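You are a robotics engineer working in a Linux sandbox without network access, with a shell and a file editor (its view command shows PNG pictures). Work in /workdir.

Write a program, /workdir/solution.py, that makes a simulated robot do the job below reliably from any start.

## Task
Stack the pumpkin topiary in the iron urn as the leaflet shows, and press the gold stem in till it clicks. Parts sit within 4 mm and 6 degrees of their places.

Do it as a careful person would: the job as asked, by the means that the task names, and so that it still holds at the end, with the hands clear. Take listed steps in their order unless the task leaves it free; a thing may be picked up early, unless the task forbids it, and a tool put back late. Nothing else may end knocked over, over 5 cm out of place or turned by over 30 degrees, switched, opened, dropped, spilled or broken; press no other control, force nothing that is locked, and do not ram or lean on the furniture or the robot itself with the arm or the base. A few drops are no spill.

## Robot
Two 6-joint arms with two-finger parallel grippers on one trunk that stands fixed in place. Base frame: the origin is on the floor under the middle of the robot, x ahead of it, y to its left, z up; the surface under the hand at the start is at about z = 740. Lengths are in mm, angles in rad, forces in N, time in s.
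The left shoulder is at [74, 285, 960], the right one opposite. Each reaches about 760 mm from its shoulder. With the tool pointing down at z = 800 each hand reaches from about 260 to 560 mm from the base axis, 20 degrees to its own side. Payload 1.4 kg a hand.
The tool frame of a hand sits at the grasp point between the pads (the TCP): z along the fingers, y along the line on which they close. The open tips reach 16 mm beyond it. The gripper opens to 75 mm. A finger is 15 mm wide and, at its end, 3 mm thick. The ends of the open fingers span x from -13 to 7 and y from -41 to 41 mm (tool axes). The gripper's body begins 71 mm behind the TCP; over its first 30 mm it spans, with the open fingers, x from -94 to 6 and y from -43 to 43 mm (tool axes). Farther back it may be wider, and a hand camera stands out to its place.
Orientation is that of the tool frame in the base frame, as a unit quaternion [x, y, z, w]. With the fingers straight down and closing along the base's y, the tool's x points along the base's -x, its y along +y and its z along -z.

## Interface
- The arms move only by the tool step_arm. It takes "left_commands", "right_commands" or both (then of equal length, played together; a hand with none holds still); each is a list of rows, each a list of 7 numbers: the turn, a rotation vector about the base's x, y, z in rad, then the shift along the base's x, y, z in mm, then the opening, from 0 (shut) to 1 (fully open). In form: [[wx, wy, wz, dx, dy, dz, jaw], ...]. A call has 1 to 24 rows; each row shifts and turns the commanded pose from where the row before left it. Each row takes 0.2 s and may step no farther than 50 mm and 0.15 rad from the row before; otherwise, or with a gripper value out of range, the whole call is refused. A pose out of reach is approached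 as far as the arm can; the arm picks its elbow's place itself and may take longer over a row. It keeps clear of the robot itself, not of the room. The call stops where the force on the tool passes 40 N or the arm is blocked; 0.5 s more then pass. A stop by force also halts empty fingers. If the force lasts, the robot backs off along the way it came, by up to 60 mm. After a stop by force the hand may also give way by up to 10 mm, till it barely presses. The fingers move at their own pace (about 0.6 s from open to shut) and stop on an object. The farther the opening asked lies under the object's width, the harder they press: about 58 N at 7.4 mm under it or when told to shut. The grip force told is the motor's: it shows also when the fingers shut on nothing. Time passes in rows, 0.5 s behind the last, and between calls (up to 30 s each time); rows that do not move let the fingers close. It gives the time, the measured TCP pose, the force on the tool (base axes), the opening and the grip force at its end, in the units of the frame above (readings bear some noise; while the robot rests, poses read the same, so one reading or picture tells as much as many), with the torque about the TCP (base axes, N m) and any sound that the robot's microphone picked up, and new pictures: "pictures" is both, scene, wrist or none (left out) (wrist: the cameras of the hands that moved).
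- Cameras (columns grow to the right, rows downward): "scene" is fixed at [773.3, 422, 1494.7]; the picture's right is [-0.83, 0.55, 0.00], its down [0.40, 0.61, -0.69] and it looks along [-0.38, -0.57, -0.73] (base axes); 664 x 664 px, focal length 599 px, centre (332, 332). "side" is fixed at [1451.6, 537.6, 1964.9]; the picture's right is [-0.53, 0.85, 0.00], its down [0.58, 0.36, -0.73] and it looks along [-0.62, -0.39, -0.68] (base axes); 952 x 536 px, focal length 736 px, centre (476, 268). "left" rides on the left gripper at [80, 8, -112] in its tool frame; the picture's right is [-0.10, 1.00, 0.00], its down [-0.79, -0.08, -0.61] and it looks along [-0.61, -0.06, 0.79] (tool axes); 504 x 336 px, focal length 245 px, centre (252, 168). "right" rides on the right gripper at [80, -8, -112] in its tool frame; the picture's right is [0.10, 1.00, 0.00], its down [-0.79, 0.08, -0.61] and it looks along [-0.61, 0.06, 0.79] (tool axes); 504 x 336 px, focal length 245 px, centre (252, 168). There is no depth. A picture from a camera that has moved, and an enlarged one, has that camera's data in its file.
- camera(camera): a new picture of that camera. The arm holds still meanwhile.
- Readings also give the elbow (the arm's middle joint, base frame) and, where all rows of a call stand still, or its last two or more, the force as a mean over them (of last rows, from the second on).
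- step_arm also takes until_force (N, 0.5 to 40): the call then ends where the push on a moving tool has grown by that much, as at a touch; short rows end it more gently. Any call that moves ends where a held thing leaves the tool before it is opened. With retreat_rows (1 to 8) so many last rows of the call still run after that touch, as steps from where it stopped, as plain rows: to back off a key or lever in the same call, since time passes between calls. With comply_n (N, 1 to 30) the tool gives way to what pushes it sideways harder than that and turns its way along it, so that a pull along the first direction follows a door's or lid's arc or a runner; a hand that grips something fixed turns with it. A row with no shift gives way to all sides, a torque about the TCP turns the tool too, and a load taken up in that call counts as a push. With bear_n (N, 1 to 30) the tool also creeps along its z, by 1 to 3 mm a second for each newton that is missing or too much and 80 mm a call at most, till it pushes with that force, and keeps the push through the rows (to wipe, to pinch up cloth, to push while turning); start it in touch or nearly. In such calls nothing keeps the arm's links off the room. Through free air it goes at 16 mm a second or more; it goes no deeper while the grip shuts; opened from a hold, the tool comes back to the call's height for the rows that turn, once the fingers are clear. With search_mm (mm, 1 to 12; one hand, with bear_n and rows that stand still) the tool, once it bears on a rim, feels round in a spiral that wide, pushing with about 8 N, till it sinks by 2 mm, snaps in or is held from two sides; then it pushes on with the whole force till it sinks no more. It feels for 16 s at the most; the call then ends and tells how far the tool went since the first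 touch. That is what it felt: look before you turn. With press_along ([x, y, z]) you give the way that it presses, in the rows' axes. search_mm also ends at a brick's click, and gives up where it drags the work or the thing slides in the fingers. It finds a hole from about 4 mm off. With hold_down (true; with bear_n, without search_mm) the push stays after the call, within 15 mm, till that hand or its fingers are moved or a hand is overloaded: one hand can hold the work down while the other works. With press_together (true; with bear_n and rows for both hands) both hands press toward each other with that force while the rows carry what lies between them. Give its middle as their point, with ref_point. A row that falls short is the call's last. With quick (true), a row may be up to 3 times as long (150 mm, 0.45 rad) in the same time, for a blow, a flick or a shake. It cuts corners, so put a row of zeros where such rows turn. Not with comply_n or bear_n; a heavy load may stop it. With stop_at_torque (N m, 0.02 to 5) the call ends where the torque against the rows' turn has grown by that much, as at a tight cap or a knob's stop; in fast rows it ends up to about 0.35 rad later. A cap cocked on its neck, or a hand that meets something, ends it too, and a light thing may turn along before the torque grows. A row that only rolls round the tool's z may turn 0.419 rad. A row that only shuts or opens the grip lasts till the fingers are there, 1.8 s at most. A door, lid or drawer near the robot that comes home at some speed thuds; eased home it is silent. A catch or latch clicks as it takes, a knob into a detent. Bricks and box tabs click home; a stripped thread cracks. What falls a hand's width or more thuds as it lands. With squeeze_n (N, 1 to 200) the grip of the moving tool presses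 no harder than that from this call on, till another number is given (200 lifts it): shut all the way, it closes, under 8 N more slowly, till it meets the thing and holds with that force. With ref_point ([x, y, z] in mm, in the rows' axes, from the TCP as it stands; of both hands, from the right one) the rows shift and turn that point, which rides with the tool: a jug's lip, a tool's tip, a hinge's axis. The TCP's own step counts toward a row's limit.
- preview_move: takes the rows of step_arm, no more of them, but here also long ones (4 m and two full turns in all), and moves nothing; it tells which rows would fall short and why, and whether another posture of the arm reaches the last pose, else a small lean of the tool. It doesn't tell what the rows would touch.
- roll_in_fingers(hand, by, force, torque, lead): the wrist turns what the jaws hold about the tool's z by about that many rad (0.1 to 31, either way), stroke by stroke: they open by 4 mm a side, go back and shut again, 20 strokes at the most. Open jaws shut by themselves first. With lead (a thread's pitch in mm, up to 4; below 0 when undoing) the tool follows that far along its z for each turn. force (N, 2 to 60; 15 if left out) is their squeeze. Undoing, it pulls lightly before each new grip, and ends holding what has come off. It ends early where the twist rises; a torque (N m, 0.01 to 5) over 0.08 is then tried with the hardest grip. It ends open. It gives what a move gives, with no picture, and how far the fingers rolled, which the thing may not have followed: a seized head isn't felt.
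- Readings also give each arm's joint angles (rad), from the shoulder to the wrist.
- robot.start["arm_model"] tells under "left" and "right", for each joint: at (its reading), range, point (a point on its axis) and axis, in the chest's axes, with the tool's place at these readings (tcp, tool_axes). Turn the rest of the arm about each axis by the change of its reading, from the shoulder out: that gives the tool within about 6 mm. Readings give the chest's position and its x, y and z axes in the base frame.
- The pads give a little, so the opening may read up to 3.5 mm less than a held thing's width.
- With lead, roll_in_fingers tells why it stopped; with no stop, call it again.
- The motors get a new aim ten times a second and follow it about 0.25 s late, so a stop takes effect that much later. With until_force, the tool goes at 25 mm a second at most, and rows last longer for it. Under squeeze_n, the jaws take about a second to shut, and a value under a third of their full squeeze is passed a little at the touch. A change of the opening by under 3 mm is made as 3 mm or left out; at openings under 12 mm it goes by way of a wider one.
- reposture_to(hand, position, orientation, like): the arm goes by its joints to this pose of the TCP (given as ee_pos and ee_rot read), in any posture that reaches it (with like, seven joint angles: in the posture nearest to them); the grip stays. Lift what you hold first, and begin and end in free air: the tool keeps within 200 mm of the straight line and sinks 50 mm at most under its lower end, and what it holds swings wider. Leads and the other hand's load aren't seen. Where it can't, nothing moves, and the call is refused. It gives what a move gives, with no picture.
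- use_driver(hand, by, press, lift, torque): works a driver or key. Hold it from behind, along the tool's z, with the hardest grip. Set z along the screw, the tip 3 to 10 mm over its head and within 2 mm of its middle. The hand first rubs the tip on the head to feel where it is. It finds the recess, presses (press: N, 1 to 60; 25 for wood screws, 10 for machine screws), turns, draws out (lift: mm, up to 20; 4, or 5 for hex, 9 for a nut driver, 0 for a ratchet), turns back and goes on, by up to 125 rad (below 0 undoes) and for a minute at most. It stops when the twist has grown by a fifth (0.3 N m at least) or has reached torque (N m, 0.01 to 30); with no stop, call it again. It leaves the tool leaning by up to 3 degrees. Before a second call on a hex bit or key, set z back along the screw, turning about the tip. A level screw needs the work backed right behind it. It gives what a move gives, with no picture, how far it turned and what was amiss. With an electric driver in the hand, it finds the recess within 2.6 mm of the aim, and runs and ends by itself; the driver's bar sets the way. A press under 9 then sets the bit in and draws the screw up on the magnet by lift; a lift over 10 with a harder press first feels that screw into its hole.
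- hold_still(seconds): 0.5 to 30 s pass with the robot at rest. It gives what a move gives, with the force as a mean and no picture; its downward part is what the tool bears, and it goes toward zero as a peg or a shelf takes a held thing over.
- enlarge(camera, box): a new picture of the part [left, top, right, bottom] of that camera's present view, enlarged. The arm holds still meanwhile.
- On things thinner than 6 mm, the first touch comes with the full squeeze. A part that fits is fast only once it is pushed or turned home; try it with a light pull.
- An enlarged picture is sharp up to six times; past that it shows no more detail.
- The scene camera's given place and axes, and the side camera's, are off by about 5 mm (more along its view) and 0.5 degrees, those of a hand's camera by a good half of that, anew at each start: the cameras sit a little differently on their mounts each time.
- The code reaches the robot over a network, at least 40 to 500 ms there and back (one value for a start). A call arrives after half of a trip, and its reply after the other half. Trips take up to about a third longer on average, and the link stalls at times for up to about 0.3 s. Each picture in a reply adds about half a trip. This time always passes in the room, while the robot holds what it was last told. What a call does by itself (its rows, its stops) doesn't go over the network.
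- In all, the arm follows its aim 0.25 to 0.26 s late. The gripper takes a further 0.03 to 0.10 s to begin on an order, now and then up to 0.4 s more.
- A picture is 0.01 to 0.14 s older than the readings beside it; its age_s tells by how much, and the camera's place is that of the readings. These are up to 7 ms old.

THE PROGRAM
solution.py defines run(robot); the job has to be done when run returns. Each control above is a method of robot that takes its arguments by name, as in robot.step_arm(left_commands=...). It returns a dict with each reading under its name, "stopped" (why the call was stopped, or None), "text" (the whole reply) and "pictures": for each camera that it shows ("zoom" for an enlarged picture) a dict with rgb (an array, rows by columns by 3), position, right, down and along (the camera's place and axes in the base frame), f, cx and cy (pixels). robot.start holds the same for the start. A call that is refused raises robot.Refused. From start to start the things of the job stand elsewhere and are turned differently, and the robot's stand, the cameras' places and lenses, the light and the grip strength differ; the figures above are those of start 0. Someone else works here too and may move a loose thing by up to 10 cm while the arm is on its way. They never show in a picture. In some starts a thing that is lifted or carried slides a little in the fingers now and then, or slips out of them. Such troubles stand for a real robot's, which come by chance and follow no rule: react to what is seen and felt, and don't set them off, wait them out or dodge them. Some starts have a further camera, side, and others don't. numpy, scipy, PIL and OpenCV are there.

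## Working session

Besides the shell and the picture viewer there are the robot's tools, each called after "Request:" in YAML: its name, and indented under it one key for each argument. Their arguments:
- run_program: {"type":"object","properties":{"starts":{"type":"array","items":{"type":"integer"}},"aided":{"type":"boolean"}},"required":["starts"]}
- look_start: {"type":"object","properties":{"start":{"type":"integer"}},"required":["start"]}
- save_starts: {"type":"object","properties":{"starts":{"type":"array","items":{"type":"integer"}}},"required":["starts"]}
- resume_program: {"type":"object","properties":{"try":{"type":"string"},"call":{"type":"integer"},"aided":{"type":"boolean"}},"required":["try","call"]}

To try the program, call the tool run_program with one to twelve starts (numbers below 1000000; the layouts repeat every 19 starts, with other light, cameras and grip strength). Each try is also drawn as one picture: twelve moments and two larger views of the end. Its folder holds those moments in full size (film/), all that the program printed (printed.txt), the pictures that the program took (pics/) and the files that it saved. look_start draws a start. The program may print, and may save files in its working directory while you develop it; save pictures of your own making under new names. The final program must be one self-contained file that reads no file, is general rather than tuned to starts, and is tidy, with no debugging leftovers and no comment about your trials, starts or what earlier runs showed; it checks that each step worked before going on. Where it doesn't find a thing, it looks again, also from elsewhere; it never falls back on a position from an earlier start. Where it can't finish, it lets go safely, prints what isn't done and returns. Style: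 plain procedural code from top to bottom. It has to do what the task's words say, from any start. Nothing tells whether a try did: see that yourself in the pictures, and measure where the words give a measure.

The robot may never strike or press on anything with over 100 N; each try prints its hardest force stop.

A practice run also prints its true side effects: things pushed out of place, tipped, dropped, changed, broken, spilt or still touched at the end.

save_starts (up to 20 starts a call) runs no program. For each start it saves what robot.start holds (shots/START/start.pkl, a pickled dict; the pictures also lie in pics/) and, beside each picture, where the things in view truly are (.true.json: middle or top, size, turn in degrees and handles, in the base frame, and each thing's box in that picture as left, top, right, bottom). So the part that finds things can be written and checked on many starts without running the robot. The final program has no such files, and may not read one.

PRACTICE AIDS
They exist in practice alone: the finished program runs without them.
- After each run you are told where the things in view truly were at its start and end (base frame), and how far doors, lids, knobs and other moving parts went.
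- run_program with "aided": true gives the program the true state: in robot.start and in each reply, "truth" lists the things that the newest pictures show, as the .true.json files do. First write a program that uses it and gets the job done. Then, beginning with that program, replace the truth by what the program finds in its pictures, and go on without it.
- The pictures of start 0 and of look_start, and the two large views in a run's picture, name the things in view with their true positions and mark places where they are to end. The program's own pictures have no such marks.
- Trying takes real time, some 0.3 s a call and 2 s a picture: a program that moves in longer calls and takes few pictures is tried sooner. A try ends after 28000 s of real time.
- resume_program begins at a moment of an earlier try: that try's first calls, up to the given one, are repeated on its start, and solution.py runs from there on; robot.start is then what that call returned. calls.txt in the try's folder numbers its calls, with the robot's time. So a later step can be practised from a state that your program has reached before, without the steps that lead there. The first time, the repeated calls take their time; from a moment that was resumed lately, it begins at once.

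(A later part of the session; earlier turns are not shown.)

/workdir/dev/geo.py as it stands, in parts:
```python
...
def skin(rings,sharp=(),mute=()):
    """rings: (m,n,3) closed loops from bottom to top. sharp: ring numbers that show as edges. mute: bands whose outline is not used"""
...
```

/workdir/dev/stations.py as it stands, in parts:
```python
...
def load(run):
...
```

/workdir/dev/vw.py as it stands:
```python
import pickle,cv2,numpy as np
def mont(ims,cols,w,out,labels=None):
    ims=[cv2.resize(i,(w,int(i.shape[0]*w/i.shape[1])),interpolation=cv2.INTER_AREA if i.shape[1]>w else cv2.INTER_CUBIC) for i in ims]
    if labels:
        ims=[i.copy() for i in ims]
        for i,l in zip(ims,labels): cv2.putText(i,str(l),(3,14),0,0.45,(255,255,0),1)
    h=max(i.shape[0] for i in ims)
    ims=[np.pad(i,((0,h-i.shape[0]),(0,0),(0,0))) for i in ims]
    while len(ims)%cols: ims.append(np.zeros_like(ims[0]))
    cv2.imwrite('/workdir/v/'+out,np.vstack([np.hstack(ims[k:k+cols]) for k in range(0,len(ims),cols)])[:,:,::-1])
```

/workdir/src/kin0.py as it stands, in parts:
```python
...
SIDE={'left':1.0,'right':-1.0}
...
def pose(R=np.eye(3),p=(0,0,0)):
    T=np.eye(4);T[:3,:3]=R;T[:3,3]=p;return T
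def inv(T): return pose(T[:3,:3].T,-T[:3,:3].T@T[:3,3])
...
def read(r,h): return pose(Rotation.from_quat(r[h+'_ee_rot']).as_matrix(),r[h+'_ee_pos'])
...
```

View /workdir/v/g4.png

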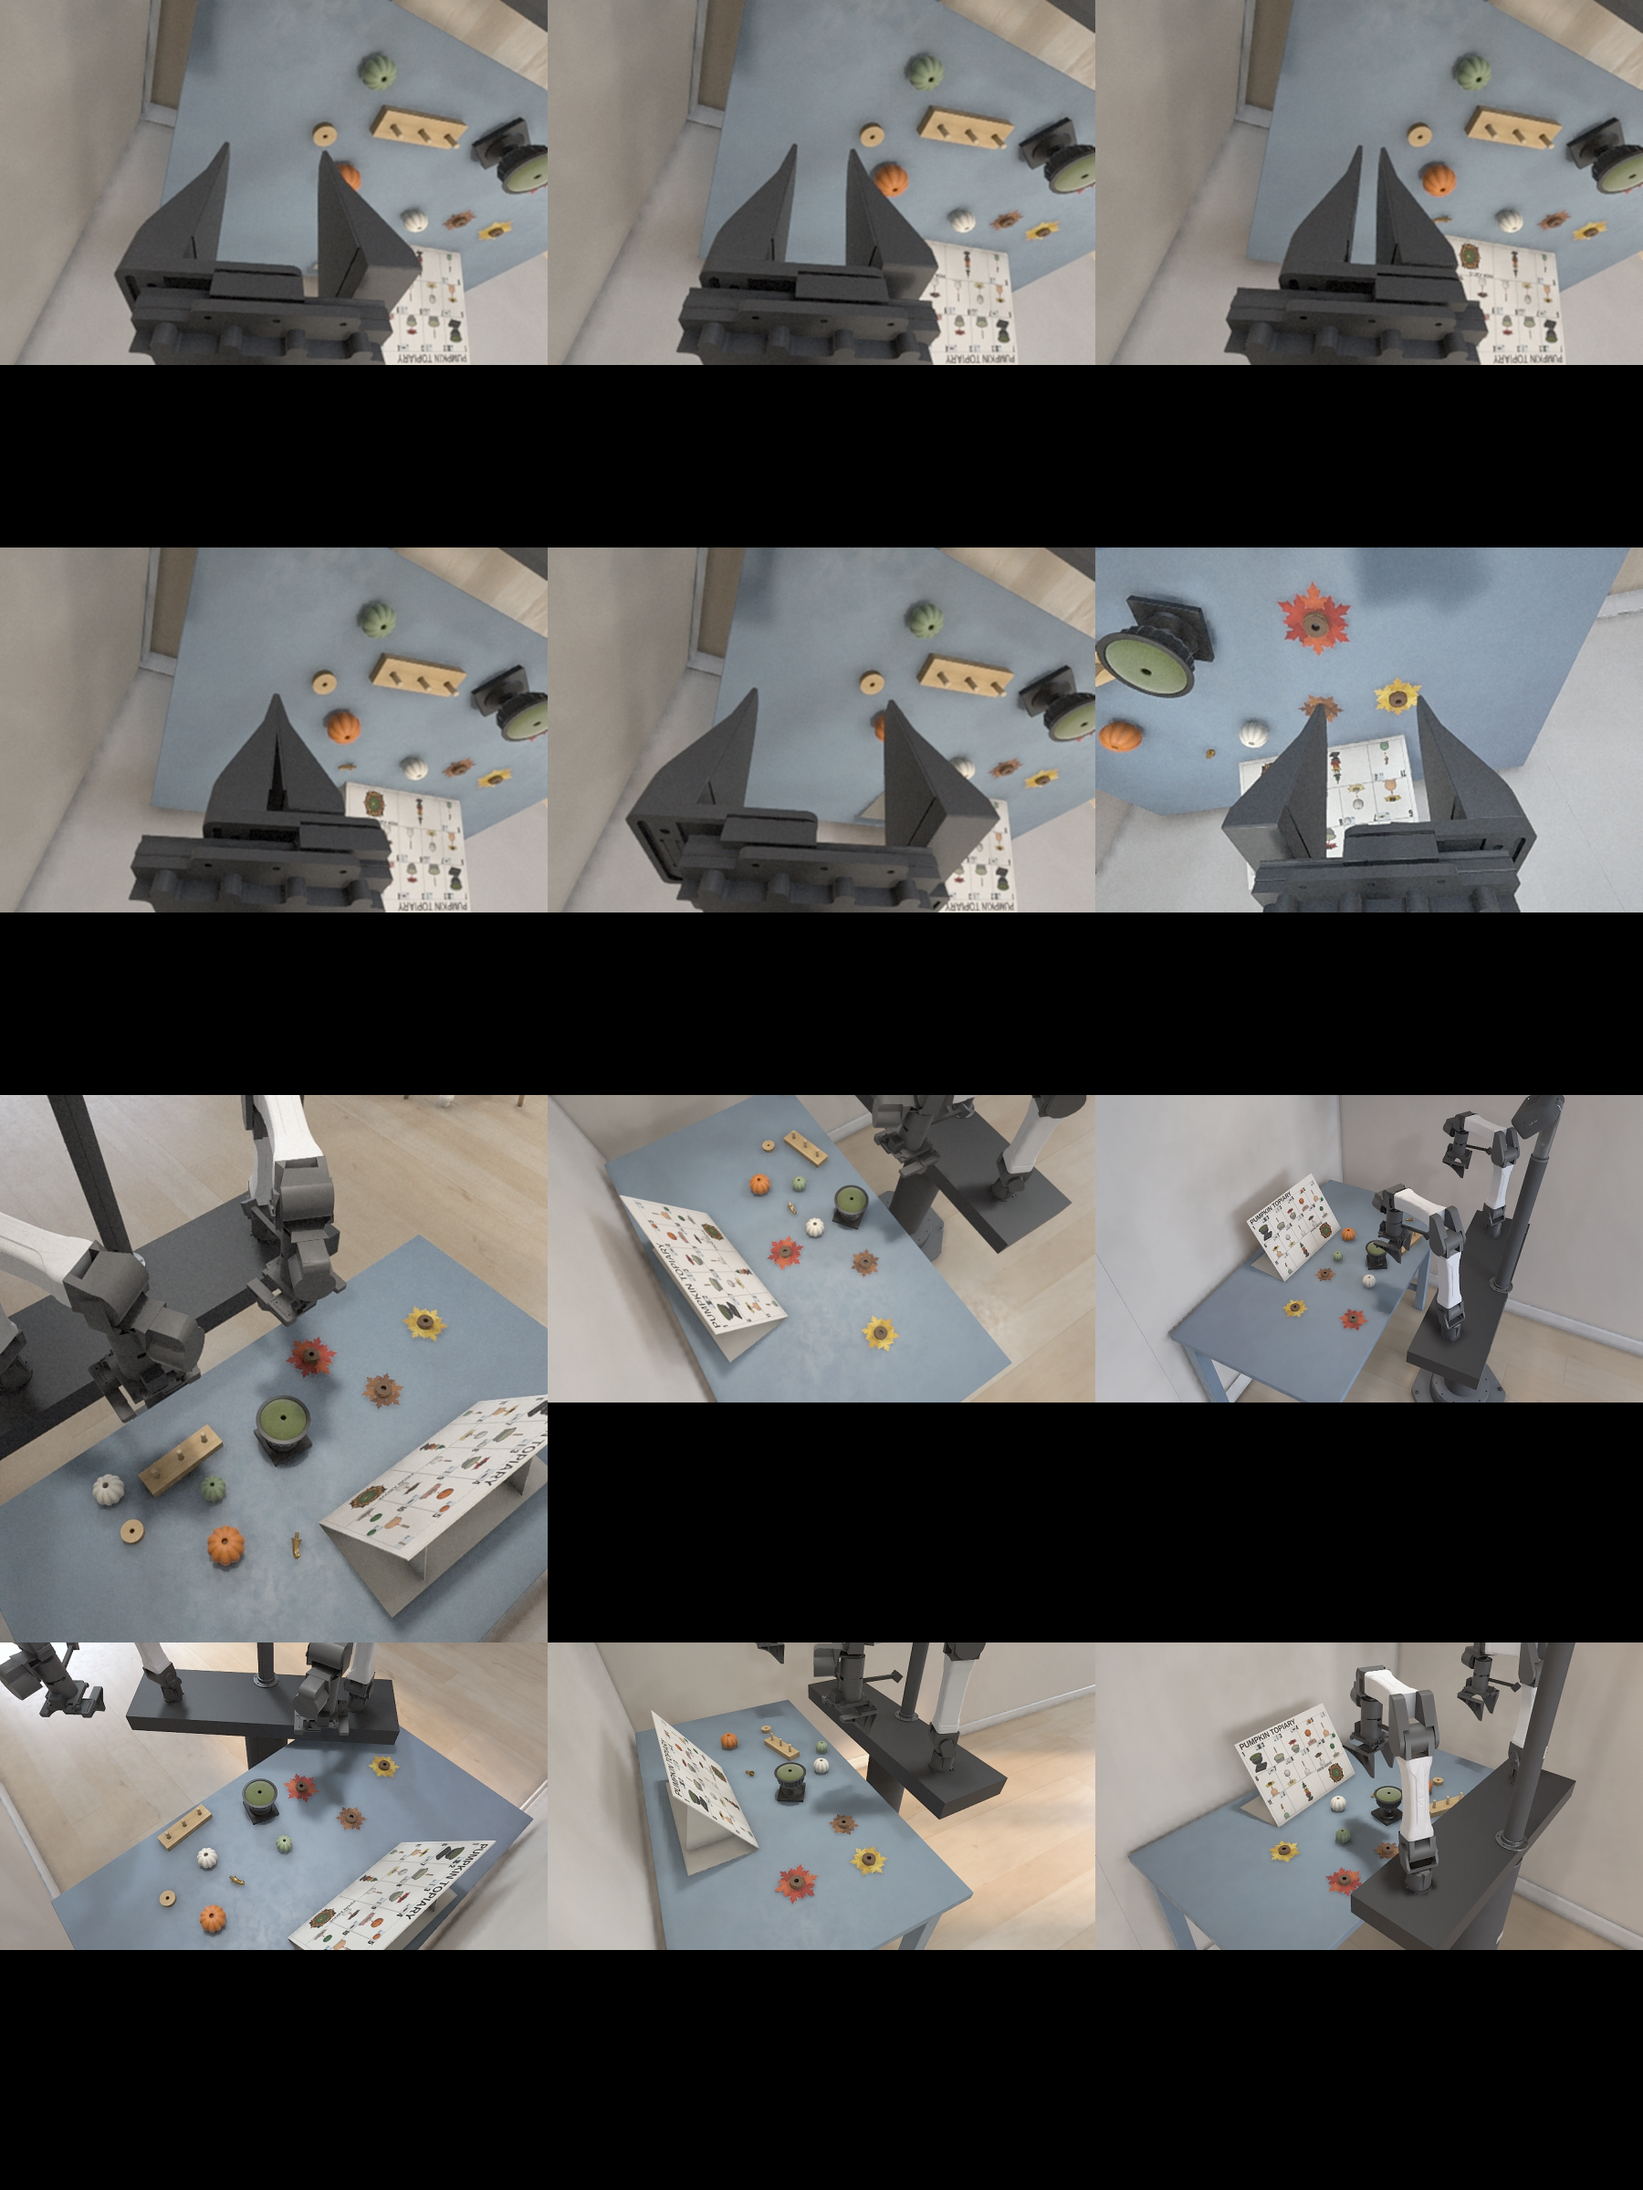

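```bash
cd /workdir/parts
cat >> 2_shapes.py <<'E'
def arm_balls(hand, opening):
    """Balls that cover an arm, as rows of (link, x, y, z, radius); link 6 is the tool."""
    finger = [(-3.5, 1.4, 13.5, 1.8), (5, 1.4, 13.5, 1.8), (-15, 2.7, 0, 3), (-5, 2.7, 2, 3),
              (4, 2.7, 0, 3), (-27, 4.3, -14, 4.5), (-12, 4.3, -14, 4.5), (3, 4.3, -14, 4.5),
              (-41, 8, -32, 9), (-20, 8, -32, 9), (0, 8, -32, 9), (-60, 14, -56, 16),
              (-33, 14, -56, 16), (-6, 14, -56, 16), (-82, 14, -66, 17)]
    balls = [(6, x, side * (y + opening / 2), z, r) for x, y, z, r in finger for side in (1, -1)]
    balls += [(6, x, y, -82, 22) for x in (-76, -44, -12) for y in (-28, 0, 28)]
    balls += [(6, x, 6 * SIDE[hand], -126, 12) for x in (10, 35, 60)]
    balls += [(6, 88, 9 * SIDE[hand], -122, 19), (6, -47, 0, -115, 40), (6, -44, 0, -145, 36),
              (6, -44, 0, -175, 42), (3, 0, 0, 0, 50), (3, 0, 0, -37, 45), (3, 45, 0, -74, 45)]
    balls += [(2, x, 0, 60, 42) for x in (20, 75, 130, 185)]
    balls += [(2, 0, 0, 0, 50)] + [(1, 0, 0, z, 45) for z in (66, 132, 198)]
    return np.array(balls)


GRIPPER_BODY = skin(slab([(-94, 6, -44, 44, z) for z in (-95, -66)]))
PLATFORM, PLATFORM_HALF = shift(40, 0, 840), (120, 430, 30)
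PLATFORM_MESH = skin(block(120, 430, -30, 30))


E
cat > 3_estimate.py <<'E'
# ---------------------------------------------------------------- the joint estimate

THINGS = tuple(MESHES)
CAMERAS = ("scene", "side", "left", "right")
TOOL = {hand: hand + " tool" for hand in SIDE}
UNKNOWNS = THINGS + CAMERAS + tuple(f"{hand} {part}" for hand in SIDE
                                    for part in ("base", "joints", "sag", "tool"))
SLOT = {name: slice(6 * i, 6 * i + 6) for i, name in enumerate(UNKNOWNS)}

now = {}        # the robot and its latest readings
lenses = {}     # camera -> the focal length, centre and size of its whole picture
poses = {}      # frame -> its pose in its parent; things that are not found yet have none
parents = {}    # frame -> the frame that carries it, or None for the room
errors = {}     # an arm's joint offsets, and how much its joints sag under weight
covariance = np.zeros((6 * len(UNKNOWNS),) * 2)


def doubt(across, along, tilt, turn):
    """Standard deviations of a pose: mm across and along z, degrees of tilt and of turn."""
    return np.array([across, across, along, tilt * DEG, tilt * DEG, turn * DEG])


TOOL_PLAY = doubt(0.55, 0.55, 0.2, 0.2)


def loosen(name, deviations):
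    covariance[SLOT[name], SLOT[name]] += np.diag(np.square(deviations))


def assume(name, local, parent, deviations):
    """Start a frame's estimate afresh."""
    poses[name], parents[name] = local, parent
    covariance[SLOT[name]] = covariance[:, SLOT[name]] = 0
    loosen(name, deviations)


def camera_pose(picture):
    u, _, v = np.linalg.svd(np.c_[picture["right"], picture["down"], picture["along"]])
    return pose(u @ v, picture["position"])


def read_pose(hand):
    return pose(Rotation.from_quat(now[hand + "_ee_rot"]).as_matrix(), now[hand + "_ee_pos"])


def read_joints(hand):
    """The joint angles as read; the tool's pose tells them with more digits than the list."""
    listed = np.array(now[hand + "_joint angles"])[[0, 1, 3, 4, 5, 6]] - (0, 0, 0, 0, np.pi / 2, 0)
    listed *= (-SIDE[hand], 1, 1, 1, SIDE[hand], SIDE[hand])
    solved = solve_joints(inv(shoulder(hand)) @ read_pose(hand))
    return solved if np.abs(solved - listed).max() < 0.03 else listed


def begin(robot):
    for table in (now, lenses, poses, parents, errors):
        table.clear()
    covariance[:] = 0
    now.update(robot.start, robot=robot)
    for camera, picture in robot.start["pictures"].items():
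        lenses[camera] = {"f": picture["f"], "centre": np.array([picture["cx"], picture["cy"]]),
                          "size": np.array(picture["rgb"].shape[1::-1])}
        if camera in SIDE:
            mount = inv(read_pose(camera)) @ camera_pose(picture)
            assume(camera, mount, TOOL[camera], doubt(3, 3.5, 0.35, 0.35))
        else:
            assume(camera, camera_pose(picture), None, doubt(6, 7, 0.5, 0.5))
    for hand in SIDE:
        assume(hand + " base", shoulder(hand), None, doubt(8, 8, 1.0, 0.5))
        assume(TOOL[hand], np.eye(4), hand + " base", TOOL_PLAY)
        errors[hand + " joints"], errors[hand + " sag"] = np.zeros(6), np.zeros(6)
        loosen(hand + " joints", np.array([1.2, 1.5, 1.5, 3, 2.5, 4.5]) * DEG)
        loosen(hand + " sag", np.array([0, 0.5, 0.5, 1, 1, 0]) * DEG)


def take_readings(reply):
    """Note a reply. What is known of a tool's play fades as the tool moves on."""
    before = {hand: read_pose(hand) for hand in SIDE}
    now.update(reply)
    for hand, tool in TOOL.items():
        step = gap(before[hand], read_pose(hand))
        moved = norm(step[:3]) + 250 * norm(step[3:])
        if moved > 1:
            kept = np.exp(-moved / 200) * 0.97
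            poses[tool] = nudged(np.eye(4), kept * gap(np.eye(4), poses[tool]))
            covariance[SLOT[tool]] *= kept
            covariance[:, SLOT[tool]] *= kept
            loosen(tool, TOOL_PLAY * np.sqrt(1 - kept ** 2))
    return reply


def joint_axes(links):
    return np.stack([links[..., i, :3, axis] for i, axis in enumerate(JOINT_AXES)], -2)


def levers(joints):
    """The lever of the gripper's weight about each joint, in units of 300 mm."""
    links = link_frames(joints)
    arms = carry(links[..., 6, :, :], [(-44, 0, -100)]) - links[..., :6, :3, 3]
    return np.cross(arms, joint_axes(links))[..., 2] / 300


def joint_error(hand, joints):
    return errors[hand + " joints"] + errors[hand + " sag"] * levers(joints)


def true_links(hand, joints):
    return poses[hand + " base"] @ link_frames(joints + joint_error(hand, joints))


def joints_for(hand, tool):
    """The joint readings at which the tool truly stands at this pose."""
    true = solve_joints(inv(poses[hand + " base"]) @ tool @ inv(poses[TOOL[hand]]))
    return true - joint_error(hand, true - errors[hand + " joints"])


def twist_of(parent, frame):
    """How a frame's six unknowns move it in the room, as a twist about the room's origin."""
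    axes = parent[:3, :3]
    return np.block([[axes, crossing(frame[:3, 3]) @ axes], [np.zeros((3, 3)), axes]])


def locate(name):
    """A frame's pose in the room, and its twist for a change of each unknown."""
    if name is None:
        return np.eye(4), np.zeros((6, len(covariance)))
    parent, twists = locate(parents[name])
    if name in TOOL.values():
        hand = name.split()[0]
        joints = read_joints(hand)
        links = true_links(hand, joints)
        axes, parent = joint_axes(links), links[6]
        twists[:, SLOT[hand + " joints"]] = np.c_[np.cross(links[:6, :3, 3], axes), axes].T
        twists[:, SLOT[hand + " sag"]] = twists[:, SLOT[hand + " joints"]] * levers(joints)
    frame = parent @ poses[name]
    twists[:, SLOT[name]] = twist_of(parent, frame)
    return frame, twists


def where(name):
    return locate(name)[0]


def relative(name, reference):
    """A frame's pose in another one, and the nudge it gets from a change of each unknown."""
    (frame, twists), (base, base_twists) = locate(name), locate(reference)
    return inv(base) @ frame, inv(twist_of(base, frame)) @ (twists - base_twists)


def hand_over(name, parent):
    """From now on the thing moves with another parent; it stays where it is."""
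    poses[name], nudges = relative(name, parent)
    parents[name] = parent
    covariance[SLOT[name]] = nudges @ covariance
    covariance[:, SLOT[name]] = covariance @ nudges.T


def absorb(name, reference, seen, weight, pull, noise):
    """Take in a measured relative pose, given by its fit's normal equations at `seen`."""
    applied = np.zeros(len(covariance))
    for _ in range(3):
        expected, nudges = relative(name, reference)
        spread = covariance @ nudges.T
        soften = inv(np.eye(6) + weight @ (nudges @ spread + noise))
        total = spread @ soften @ (weight @ (gap(expected, seen) + nudges @ applied) + pull)
        for frame in poses:
            poses[frame] = nudged(poses[frame], (total - applied)[SLOT[frame]])
        for key in errors:
            errors[key] += (total - applied)[SLOT[key]]
        applied = total
    learned = spread @ soften @ weight @ spread.T
    covariance[:] -= (learned + learned.T) / 2


def found():
    return [name for name in THINGS if name in poses]


def balls_at(hand, joints, balls):
    """The centres of an arm's balls in the room, for one posture or a stack of them."""
    frames = true_links(hand, joints)[..., balls[:, 0].astype(int), :, :]
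    return (frames[..., :3, :3] @ balls[:, 1:4, None])[..., 0] + frames[..., :3, 3]


E
cat > 4_vision.py <<'E'
# ---------------------------------------------------------------- pictures

# Hues as (log red/green, log blue/green), counted from a neutral grey.
GREY_FROM_TABLE = np.array([0.11, -0.08])
HUES = {"urn": (-0.08, -0.4), "red": (0.75, -0.21), "yellow": (0.2, -0.66),
        "brown": (0.3, -0.27), "orange": (0.53, -0.57), "green": (-0.11, -0.24),
        "gold": (0.22, -0.48), "wood": (0.19, -0.33)}
LYING_STEM = [shift(0, 0, 9.6) @ spin(X, side * 106 * DEG) @ shift(0, 0, 0) for side in (1, -1)]


def snapshot(camera, box=None):
    """A new picture, whole or enlarged, prepared for edges and colours."""
    if box is None:
        shot = take_readings(now["robot"].camera(camera=camera))["pictures"][camera]
    else:
        shot = take_readings(now["robot"].enlarge(camera=camera, box=box))["pictures"]["zoom"]
    logs = np.log(cv2.GaussianBlur(shot["rgb"].astype(np.float32), (0, 0), 0.8) + 12)
    light = logs.mean(2, keepdims=True)
    picture = {"camera": camera, "f": shot["f"], "centre": np.array([shot["cx"], shot["cy"]]),
               "size": np.array(logs.shape[1::-1]), "contrast": 2 * logs - 1.4 * light,
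               "colour": np.dstack([logs[..., ::2] - logs[..., 1:2], light]), "tints": {}}
    if "table" not in lenses[camera]:
        colours = picture["colour"].reshape(-1, 3)
        blue = colours[:, 1] - colours[:, 0]
        lenses[camera]["table"] = np.median(colours[blue > np.percentile(blue, 93) - 0.06], 0)
    picture["colour"] -= lenses[camera]["table"]
    return picture


def paint_of(name):
    first = name.split()[0]
    return ("dark" if name in TOOL.values() else "white" if first in ("white", "leaflet")
            else first if first in HUES else "wood")


def tint(picture, paint):
    """For each pixel, how well it matches a colour, from 0 to 1."""
    if paint not in picture["tints"]:
        hue, light = picture["colour"][..., :2] - GREY_FROM_TABLE, picture["colour"][..., 2]
        if paint in HUES:
            a, b = HUES[paint]
            length = np.hypot(a, b)
            misfit = np.hypot((hue @ (a, b) / length ** 2 - 1) / 0.3,
                              hue @ (b, -a) / length / (0.03 + 0.07 * length))
        elif paint == "white":
            misfit = np.hypot(norm(hue - (0.03, -0.06), axis=2) / 0.06, np.minimum(light, 0) / 0.3)
        elif paint == "dark":
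            misfit = np.hypot(norm(hue, axis=2) / 0.1, np.maximum(light + 0.8, 0) / 0.2)
        else:
            misfit = norm(hue + GREY_FROM_TABLE, axis=2) / 0.04
        picture["tints"][paint] = np.minimum(1.6 * np.exp(-misfit ** 2 / 2), 1).astype(np.float32)
    return picture["tints"][paint]


def project(lens, points):
    return points[..., :2] / np.maximum(points[..., 2:], 1) * lens["f"] + lens["centre"]


def in_view(lens, pixels, border=0):
    return ((pixels > border) & (pixels < lens["size"] - border)).all(-1)


def sample(image, pixels):
    """The image's values at an array (rows, columns, 2) of places."""
    return cv2.remap(image, (pixels - 0.5).astype(np.float32), None, cv2.INTER_LINEAR)


def mesh_of(name):
    return MESHES[name] if name in MESHES else fingers_mesh(now[name.split()[0] + "_opening"])


def scenery(camera):
    """All that can block a camera's view, in its frame: named meshes, and the arms' balls."""
    into = inv(where(camera))
    solids = [(name, mesh_of(name), into @ where(name)) for name in found() + list(TOOL.values())]
    solids += [(None, GRIPPER_BODY, into @ where(tool)) for tool in TOOL.values()]
    solids.append((None, PLATFORM_MESH, into @ PLATFORM))
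    balls = []
    for hand in SIDE:
        thick = arm_balls(hand, 0)
        thick = thick[thick[:, 4] > 30]
        balls.append(np.c_[carry(into, balls_at(hand, read_joints(hand), thick)), thick[:, 4]])
    return [(name, carry(frame, mesh["points"]), mesh["faces"])
            for name, mesh, frame in solids], np.vstack(balls)


def pass_balls(points, balls):
    """Which of the sight lines to these points run through one of the balls."""
    share = np.clip(points @ balls[:, :3].T / (points ** 2).sum(1, keepdims=True), 0, 1)
    return (norm(share[..., None] * points[:, None] - balls[:, :3], axis=2) < balls[:, 3]).any(1)


def pass_mesh(points, corners, faces):
    """Which of the sight lines to these points run through a mesh."""
    middle = corners.mean(0)
    near = pass_balls(points, np.r_[middle, norm(corners - middle, axis=1).max()][None])
    if near.any():
        triangles = corners[faces]
        duals = np.cross(triangles[:, [1, 2, 0]], triangles[:, [2, 0, 1]])
        volume = (triangles[:, 0] * duals[:, 0]).sum(1)
        duals = (duals[volume < 0] / volume[volume < 0, None, None]).astype(np.float32)
        a, b, c = (points[near].astype(np.float32) @ duals[:, i].T for i in range(3))
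        near[near] = ((a > 0) & (b > 0) & (c > 0) & (a + b + c > 1)).any(1)
    return near


def outline(picture, name, seen, blockers):
    """Points on the visible outline of a thing at a pose in the camera's frame, or None."""
    mesh = mesh_of(name)
    corners = carry(seen, mesh["points"])
    pixels = project(picture, corners)
    if corners[:, 2].min() < 20 or not in_view(picture, pixels).any():
        return None
    a, b, c = pixels[mesh["faces"]].transpose(1, 2, 0)
    front = (b - a)[0] * (c - a)[1] < (b - a)[1] * (c - a)[0]
    first, second = front[mesh["edges"][:, 2:]].T
    drawn = (first != second) | (mesh["crease"] & first)
    ends = np.where(first[:, None], mesh["edges"][:, :2], mesh["edges"][:, 1::-1])[drawn]
    runs = pixels[ends[:, 1]] - pixels[ends[:, 0]]
    lengths = norm(runs, axis=1) + 1e-9
    pitch = max(2.5, lengths.sum() / 320)
    marks = np.arange(pitch / 2, lengths.sum(), pitch)
    edge = np.searchsorted(np.cumsum(lengths), marks)
    share = ((np.cumsum(lengths)[edge] - marks) / lengths[edge])[:, None]
    points = corners[ends[edge, 0]] * share + corners[ends[edge, 1]] * (1 - share)
    normals = np.c_[-runs[edge, 1], runs[edge, 0]] / lengths[edge, None]
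    probes = (points + np.c_[0.03 * normals, np.zeros(len(edge))]) * (1 - 1 / points[:, 2:])
    shown = ~pass_mesh(probes, corners, mesh["faces"])
    possible = shown.sum()
    shown &= in_view(picture, project(picture, points), 4) & ~pass_balls(probes, blockers[1])
    for other, other_corners, faces in blockers[0]:
        if other != name and shown.any():
            shown[shown] = ~pass_mesh(probes[shown], other_corners, faces)
    if shown.sum() < max(16, 0.15 * possible):
        return None
    return {"points": carry(inv(seen), points[shown]), "normals": normals[shown],
            "paint": mesh["paint"][drawn][edge][shown], "share": shown.sum() / possible}


def search(picture, name, line, expected, spread):
    """Slide the outline over the picture to where it best encloses the thing's colour."""
    points = carry(expected, line["points"])
    middle = points.mean(0)
    scale = picture["f"] / middle[2]
    to_pixels = scale * np.c_[np.eye(2), -middle[:2] / middle[2]]
    to_pixels = np.c_[to_pixels, -to_pixels @ crossing(middle - expected[:3, 3])]
    cell = max(1.0, 0.7 * scale)
    blur = to_pixels @ spread @ to_pixels.T
    reach = int(min(3.5 * np.sqrt(np.diag(blur).max()) / cell, 110))
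    if line["paint"].sum() < 12 or reach < 3:
        return 0.0, expected
    inset = max(1.5, 2.0 * scale)
    pad = reach + 4
    small = cv2.resize(tint(picture, paint_of(name)), None, fx=1 / cell, fy=1 / cell,
                       interpolation=cv2.INTER_AREA)
    small = np.pad(small, pad)
    pixels, normals = project(picture, points)[line["paint"]], line["normals"][line["paint"]]
    score = np.zeros((2 * reach + 1,) * 2, np.float32)
    for sign in (1, -1):
        for u, v in ((pixels - sign * inset * normals) / cell).astype(int) + pad - reach:
            score += sign / len(pixels) * small[v:v + len(score), u:u + len(score)]
    offsets = cell * np.c_[tuple(grid(*[np.arange(-reach, reach + 1)] * 2)[::-1])]
    settle = inv(blur + np.eye(2) * cell ** 2 / 4)
    score = score.ravel() - 0.01 * (offsets @ settle * offsets).sum(1)
    best = score.argmax()
    return score[best], nudged(expected, spread @ to_pixels.T @ settle @ offsets[best])


def find_edges(picture, pixels, normals, width):
    """The offset along each normal to the likeliest edge, and how clear that edge is."""
    steps = np.arange(-int(2.5 * width + 4), int(2.5 * width + 4) + 1.0)
    lines = pixels[:, None] + normals[:, None] * steps[:, None]
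    sideways = (normals[:, ::-1] * (-1, 1))[:, None]
    profile = sum(sample(picture["contrast"], lines + k * sideways) for k in (-1.2, 0, 1.2)) / 3
    slope = norm(profile[:, 2:] - profile[:, :-2], axis=2)
    before, peak, after = slope[:, :-2], slope[:, 1:-1], slope[:, 2:]
    merit = np.minimum(peak, 0.5) * (peak > before) * (peak >= after)
    merit = merit * np.exp(-(steps[2:-2] / width) ** 2 / 2)
    best = np.arange(len(pixels)), merit.argmax(1)
    fine = (before - after)[best] / (2 * (before + after - 2 * peak)[best] - 1e-9)
    return steps[2:-2][best[1]] + np.clip(fine, -0.5, 0.5), np.clip(merit[best] / 0.13 - 0.3, 0, 1)


def fit_outline(picture, name, seen, expected, spread, blockers):
    """Draw a thing's outline onto the picture's edges; tells how well it lies there."""
    scale = picture["f"] / seen[2, 3]
    size = np.ptp(mesh_of(name)["points"], axis=0).max()
    final = max(0.9, 0.3 * scale)
    first = scale * (0.7 + size / 2 * np.sqrt(np.diag(spread)[3:].max()))
    for count, width in enumerate(np.geomspace(np.clip(first, 2 * final, 12), final, 8)):
        if count in (0, 4):
            line = outline(picture, name, seen, blockers)
            if line is None:
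                return None
        points, normals = carry(seen, line["points"]), line["normals"]
        pixels = project(picture, points)
        offset, clarity = find_edges(picture, pixels, normals, 1.3 * width)
        push = np.c_[normals, -(normals * points[:, :2]).sum(1) / points[:, 2]]
        push *= picture["f"] / points[:, 2:]
        rows = np.c_[push, np.cross(points - seen[:3, 3], push)]
        trust = clarity / (width ** 2 + offset ** 2) * min(1, 150 / len(offset))
        weight, pull = rows.T @ (rows * trust[:, None]), rows.T @ (trust * offset)
        linearised, so_far = seen, gap(expected, seen)
        total = spread @ np.linalg.solve(np.eye(6) + weight @ spread, pull + weight @ so_far)
        seen = nudged(expected, total)
    inside = (pixels - max(1.5, 1.5 * scale) * normals)[line["paint"]]
    colour = sample(tint(picture, paint_of(name)), inside[None]).mean() if len(inside) > 11 else 1
    return {"support": (clarity * np.exp(-(offset / final) ** 2 / 2)).mean(), "colour": colour,
            "surprise": total @ np.linalg.solve(spread, total), "share": line["share"],
            "measured": (linearised, weight, pull)}


def model_noise(picture, name, seen):
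    """What no fit gets rid of: slight errors of shape, and blur that looks like size."""
    distance = norm(seen[:3, 3])
    ray, size = seen[:3, 3] / distance, np.ptp(mesh_of(name)["points"], axis=0).max()
    slip = 0.1 + 0.15 * distance / picture["f"]
    noise = np.diag([slip ** 2] * 3 + [(0.003 + slip / size) ** 2] * 3)
    noise[:3, :3] += np.outer(ray, ray) * (1.5 * distance * slip / size) ** 2
    return noise


def sight(picture, name, guesses=None, support=0.4):
    """Look for a thing where it is expected, or at each guess, and refine the estimate by it."""
    camera, before, starts = picture["camera"], poses[name], []
    blockers = scenery(camera)
    for guess in guesses or [before]:
        poses[name] = guess
        expected, nudges = relative(name, camera)
        line = outline(picture, name, expected, blockers)
        if line is not None:
            noise = model_noise(picture, name, expected)
            spread = nudges @ covariance @ nudges.T + noise
            starts.append((*search(picture, name, line, expected, spread),
                           expected, spread, guess, noise))
    fits = []
    for _, seen, expected, spread, guess, noise in sorted(starts, key=lambda s: -s[0])[:6]:
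        fit = fit_outline(picture, name, seen, expected, spread, blockers)
        if fit and fit["support"] > support and fit["colour"] > 0.35 and fit["surprise"] < 30:
            fits.append((fit, guess, noise))
    poses[name] = before
    if fits:
        fit, poses[name], noise = max(fits, key=lambda entry: entry[0]["support"])
        absorb(name, camera, *fit["measured"], noise)
    return bool(fits)


def sight_all(picture, last=()):
    """Refine the estimate by all the things that show large enough; returns their names."""
    into, sizes = inv(where(picture["camera"])), {}
    for name in found():
        pixels = project(picture, carry(into @ where(name), MESHES[name]["points"]))
        if name != "leaflet" and in_view(picture, pixels).mean() > 0.25:
            sizes[name] = np.ptp(pixels, axis=0).max()
    order = sorted(sizes, key=lambda name: (name in last, -sizes[name]))
    return {name for name in order if sizes[name] > 28 and sight(picture, name)}


def box_around(camera, points, margin):
    """The part of a camera's view that shows these points with a margin in mm, or None."""
    lens, points = lenses[camera], carry(inv(where(camera)), points)
    pixels = project(lens, points)
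    if points[:, 2].min() < 20 or in_view(lens, pixels).mean() < 0.3:
        return None
    scale = lens["f"] / points[:, 2].mean()
    half = np.ptp(pixels, axis=0) / 2 + margin * scale
    half = lens["size"] / 2 * min(1, max((2 * half / lens["size"]).max(), 1 / 6, scale / 5))
    middle = np.clip((pixels.min(0) + pixels.max(0)) / 2, half, lens["size"] - half)
    return [int(value) for value in np.r_[middle - half, middle + half].round()]


def look(camera, *names, margin=15):
    """Take a close picture of these things and refine the estimate; returns what was seen."""
    points = np.vstack([carry(where(name), MESHES[name]["points"]) for name in names])
    box = box_around(camera, points, margin)
    return set() if box is None else sight_all(snapshot(camera, box), names)


E
cat > 5_find.py <<'E'
# ---------------------------------------------------------------- finding things

SYMMETRY = {"urn": 90 * DEG, "collar": 60 * DEG, "pumpkin": 36 * DEG, "holder": 180 * DEG,
            "rest": 0, "dowel": 0, "stem": 360 * DEG}
HOLDER_HOLES = [shift(x, 0, 6) for x in (-55, 0, 55)]


def kind(name):
    return name.split()[-1]


def resting_poses(name):
    """The ways a thing can rest on the table at the origin, with the doubt about each."""
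    if kind(name) == "stem":
        rests = [shift(0, 0, 9.6) @ spin(X, side * 106 * DEG) for side in (1, -1)]
        rests = [shift(0, 12 * side, 0) @ rest for side, rest in zip((1, -1), rests)]
        return [spin(Z, yaw) @ rest for rest in rests for yaw in np.arange(0, 360, 20) * DEG], \
            doubt(15, 0.7, 4, 10)
    step = 12 * DEG
    yaws = np.arange(0, max(SYMMETRY[kind(name)] - 0.01, 0.01), step)
    return [spin(Z, yaw) for yaw in yaws], doubt(15, 0.15, 0.15, 8 if len(yaws) > 1 else 0.1)


def candidates(picture, name):
    """Places on the table where the picture shows a patch of the thing's colour and size."""
    into, colour = inv(where(picture["camera"])), tint(picture, paint_of(name)).copy()
    for other in found():
        points = carry(into @ where(other), MESHES[other]["points"])
        if points[:, 2].min() > 20:
            hull = cv2.convexHull(project(picture, points).astype(np.int32))
            cv2.fillConvexPoly(colour, hull, 0)
            cv2.polylines(colour, [hull], True, 0, 3)
    radius, height = {"urn": (40, 95), "collar": (45, 3), "pumpkin": (28, 25), "holder": (50, 18),
                      "rest": (20, 12), "dowel": (13, 5), "stem": (13, 7)}[kind(name)]
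    xs, ys = np.arange(100, 900, 2.5), np.arange(-750, 750, 2.5)
    spots = np.c_[(*grid(xs, ys), np.full(len(xs) * len(ys), TABLE + height))]
    plan = sample(colour, project(picture, carry(into, spots)).reshape(len(xs), len(ys), 2))
    score = (cv2.GaussianBlur(plan, (0, 0), 0.55 * radius / 2.5)
             - cv2.GaussianBlur(plan, (0, 0), 1.2 * radius / 2.5))
    peaks = (score == cv2.dilate(score, np.ones((15, 15)))) & (score > max(0.1, score.max() / 3))
    return spots[peaks.ravel()][np.argsort(-score[peaks])[:3]]


def seek(picture, name):
    """Find a thing anew in a whole picture, checking each candidate on an enlarged one."""
    camera = picture["camera"]
    poses.pop(name, None)
    rests, deviations = resting_poses(name)
    for x, y, _ in candidates(picture, name):
        guesses = [shift(x, y, TABLE) @ rest for rest in rests]
        points = np.vstack([carry(guess, MESHES[name]["points"][::3]) for guess in guesses])
        box = box_around(camera, points, 25)
        if box is not None:
            close = snapshot(camera, box)
            assume(name, guesses[0], None, deviations)
            if sight(close, name, guesses, support=0.55):
                if name == "dowel holder":
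                    for dowel, hole in zip(DOWELS, HOLDER_HOLES):
                        if dowel not in poses:
                            assume(dowel, hole, name, doubt(0.4, 0.3, 1.0, 0.1))
                return True
            del poses[name]
    return False


def leaflet_places():
    x, y, turn = grid(np.arange(300, 1000, 15), np.arange(-700, 700, 20), np.arange(-45, 46, 5))
    return shift(x, y, TABLE) @ spin(Z, np.arctan2(y, x) / 2 + (turn - 90) * DEG)


def leaflet_evidence(picture, places):
    """How well the picture shows a white board, with table around its foot, at each place."""
    across, up = grid(np.linspace(-195, 195, 7), (12, 60, 150, 260))
    board = carry(LEAFLET_FACE, np.c_[across, 0 * up, up])
    around = np.r_[np.c_[np.linspace(-195, 195, 7), np.full(7, -18), np.zeros(7)],
                   carry(LEAFLET_FACE, [(x, 0, z) for x in (-230, 230) for z in (5, 40, 80, 120)])]
    white, blue = tint(picture, "white"), tint(picture, "table")
    frames, evidence = (inv(where(picture["camera"])) @ places).astype(np.float32), 0
    for points, votes in ((board, 0.5 * white - 2 * blue), (around, blue - white)):
        pixels = project(picture, carry(frames, points.astype(np.float32)))
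        u, v = np.moveaxis(np.clip(pixels, 0, picture["size"] - 1).astype(int), -1, 0)
        evidence = evidence + (cv2.blur(votes, (3, 3))[v, u] * in_view(picture, pixels)).sum(1)
    return evidence


E
cd /workdir; cat > dev/lib.py <<'E'
import os
os.environ['OMP_NUM_THREADS']=os.environ['OPENBLAS_NUM_THREADS']='1'
import glob,pickle,json,sys,time
for f in sorted(glob.glob('/workdir/parts/[0-9]_*.py')): exec(compile(open(f).read(),f,'exec'))
np.set_printoptions(precision=2,suppress=True,linewidth=200)
sys.path.insert(0,'/workdir/dev')
from vw import mont
TN={'iron topiary urn':'urn','red leaf collar':'red collar','yellow leaf collar':'yellow collar','brown leaf collar':'brown collar','large orange stacking pumpkin':'orange pumpkin','medium white stacking pumpkin':'white pumpkin','small green stacking pumpkin':'green pumpkin','topiary leaflet':'leaflet'}
def tname(t): return TN.get(t['name'],t['name'])
def shot_truth(s):
    T={}
    for f in glob.glob(f'/workdir/shots/{s}/pics/*.true.json'):
        for t in json.load(open(f))['things']: T[(tname(t),tuple(t['centre']))]=t
    return list(T.values())
class Fake:
    """replays start pictures; enlarge is an upsampled crop"""
    def __init__(s,start): s.start=start;s.n=0
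    def camera(s,camera): s.last=s.start['pictures'][camera];return dict(pictures={camera:s.last})
    def enlarge(s,camera,box):
        p=s.start['pictures'][camera];k=2;l,t,r,b=box;s.n+=1
        s.last=dict(p,rgb=cv2.resize(p['rgb'][t:b,l:r],None,fx=k,fy=k,interpolation=cv2.INTER_CUBIC),f=p['f']*k,cx=(p['cx']-l)*k,cy=(p['cy']-t)*k)
        return dict(pictures={'zoom':s.last})
def overlay(rgb,pic,names=None,k=2):
    im=cv2.resize(rgb,None,fx=k,fy=k,interpolation=cv2.INTER_CUBIC);B=scenery(pic['camera'])
    for n in names or found()+list(TOOL.values()):
        Z_=relative(n,pic['camera'])[0];l=outline(pic,n,Z_,B)
        if l is None: continue
        for p,pa in zip(project(pic,carry(Z_,l['points'])),l['paint']): cv2.circle(im,(int(p[0]*16*k-8),int(p[1]*16*k-8)),14,(0,255,0) if pa else (255,0,255),-1,16,4)
    return im
STARTS=sorted(int(d) for d in os.listdir('/workdir/shots') if d.isdigit())
def load_start(s): return pickle.load(open(f'/workdir/shots/{s}/start.pkl','rb'))
E
cat > dev/f1.py <<'E'
exec(open('/workdir/dev/lib.py').read())
ims=[]
for s in STARTS[:6]:
    R=Fake(load_start(s));begin(R)
    for h in SIDE:
        pic=snapshot(h);B=scenery(h);e,J=relative(TOOL[h],h);sp=J@covariance@J.T+model_noise(pic,TOOL[h],e)
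        l=outline(pic,TOOL[h],e,B);sc,seen=search(pic,TOOL[h],l,e,sp);fit=fit_outline(pic,TOOL[h],seen,e,sp,B)
        m0=poses[h].copy();ok=sight(pic,TOOL[h])
        print(s,h,ok,round(sc,2),{k:round(float(v),2) for k,v in fit.items() if k!='measured'},gap(m0,poses[h])*[1,1,1,57,57,57],lenses[h]['table'],m0[:3,3])
        ims.append(overlay(R.last['rgb'],pic,[TOOL[h]])[200:,150:-150])
mont(ims,3,640,'f1.png')
E
python3 dev/f1.py
```

```text
0 left True 0.86 {'support': 0.81, 'colour': 0.92, 'surprise': 8.71, 'share': 0.77} [-4.43 -2.89  1.67  0.07  0.61  0.11] [-0.14  0.13  5.08] [  79.97    7.85 -111.39]
0 right True 0.9 {'support': 0.78, 'colour': 0.89, 'surprise': 12.71, 'share': 0.76} [-3.21 -1.89  2.23  0.14  0.9   0.03] [-0.11  0.13  5.03] [  80.63   -8.45 -111.32]
1 left True 0.86 {'support': 0.78, 'colour': 0.91, 'surprise': 8.23, 'share': 0.76} [ 1.83  2.12 -3.67 -0.08  0.69 -0.1 ] [-0.1   0.07  4.93] [  79.86    8.01 -111.65]
1 right True 0.8 {'support': 0.8, 'colour': 0.91, 'surprise': 14.05, 'share': 0.76} [-6.34 -0.25  5.42  0.17  0.7  -0.01] [-0.11  0.07  4.91] [  79.53   -6.93 -111.56]
2 left True 0.88 {'support': 0.79, 'colour': 0.9, 'surprise': 10.17, 'share': 0.76} [-4.16  1.05  1.79 -0.09  0.75  0.07] [-0.09  0.09  4.96] [  80.16    7.79 -111.51]
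2 right True 0.85 {'support': 0.79, 'colour': 0.87, 'surprise': 9.87, 'share': 0.75} [ 0.5  -1.29 -1.09  0.17  0.85  0.09] [-0.08  0.08  4.84] [  79.55   -6.58 -111.88]
3 left True 0.55 {'support': 0.7, 'colour': 0.62, 'surprise': 11.13, 'share': 0.77} [ 1.19  3.12 -1.83 -0.52  0.68  0.23] [-0.06  0.02  4.9 ] [  79.93    7.91 -111.65]
3 right True 0.55 {'support': 0.75, 'colour': 0.64, 'surprise': 8.67, 'share': 0.78} [-0.74  0.16 -4.41 -0.12  0.7   0.09] [-0.05  0.    5.01] [  81.24   -8.07 -111.29]
4 left True 0.89 {'support': 0.8, 'colour': 0.9, 'surprise': 9.64, 'share': 0.77} [ 1.94 -0.57 -2.57  0.05  0.82 -0.13] [-0.13  0.11  4.9 ] [  80.24    7.99 -111.77]
4 right True 0.85 {'support': 0.79, 'colour': 0.92, 'surprise': 11.65, 'share': 0.78} [ 1.4  -0.84 -5.94  0.23  0.77  0.06] [-0.08  0.04  4.84] [  79.12   -7.49 -111.64]
5 left True 0.88 {'support': 0.76, 'colour': 0.91, 'surprise': 14.14, 'share': 0.78} [-0.82 -0.13 -5.9  -0.04  0.9  -0.09] [-0.1   0.1   5.06] [  80.18    8.15 -111.63]
5 right True 0.89 {'support': 0.8, 'colour': 0.91, 'surprise': 11.2, 'share': 0.76} [-0.25 -2.77 -1.51  0.16  0.87  0.15] [-0.11  0.09  5.01] [  79.01   -7.48 -111.67]
```

```bash
cd /workdir; cat > dev/f2.py <<'E'
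exec(open('/workdir/dev/lib.py').read())
L=pickle.load(open('runs/006_start4/log.pkl','rb'))
for h in SIDE:
    A=[];B=[]
    for l in L:
        if l.get('cam')==h and l.get('state') and l['tag']=='full':
            now.update(l['state']);C=camera_pose(l['pic'])
            q=np.array(now[h + "_joint angles"])[[0, 1, 3, 4, 5, 6]] - (0, 0, 0, 0, np.pi / 2, 0);q*=(-SIDE[h], 1, 1, 1, SIDE[h], SIDE[h])
            A.append(inv(read_pose(h))@C);B.append(inv(shoulder(h)@link_frames(q)[6])@C)
    for M in (A,B):
        d=np.array([gap(M[0],m) for m in M]);print(h,len(M),np.mean([m[:3,3] for m in M],0),(d.std(0)*[1,1,1,57,57,57]))
print(l['pic']['right'].tolist(),l['pic']['position'].tolist(),L[-1]['state'].keys())
M=np.array([[(inv(pose(Rotation.from_quat(S[h+'_ee_rot']).as_matrix(),S[h+'_ee_pos']))@camera_pose(S['pictures'][h]))[:3,3] for h in SIDE] for S in map(load_start,STARTS)]);print(M.mean(0),M.std(0))
print([load_start(s)['pictures']['left']['f'] for s in STARTS[:12]])
E
python3 dev/f2.py
```

```text
left 14 [  80.02    7.94 -111.51] [0.23 0.12 0.21 0.05 0.05 0.04]
left 14 [  80.16    7.77 -111.54] [0.24 0.2  0.17 0.04 0.05 0.03]
right 21 [  79.21   -8.46 -110.99] [0.3  0.41 0.37 0.05 0.04 0.04]
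right 21 [  79.22   -8.48 -111.06] [0.34 0.46 0.38 0.05 0.06 0.03]
[0.115, 0.9933, 0.0145] [168.3, 406.4, 1111.7] dict_keys(['stopped', 'time', 'left_ee_pos', 'left_ee_rot', 'left_ft_force', 'left_mean force', 'left_ft_torque', 'left_opening', 'left_grip_force', 'left_joint angles', 'left_elbow', 'right_ee_pos', 'right_ee_rot', 'right_ft_force', 'right_mean force', 'right_ft_torque', 'right_opening', 'right_grip_force', 'right_joint angles', 'right_elbow', "left joints allow a turn about the tool's z of", 'chest position', 'chest axes', 'truth'])
[[  80.05    7.81 -111.56]
 [  80.04   -7.61 -111.57]] [[0.25 0.16 0.26]
 [0.77 0.83 0.17]]
[244.9, 244.9, 244.9, 244.9, 244.9, 244.9, 244.9, 244.9, 244.9, 244.9, 244.9, 244.9]
```

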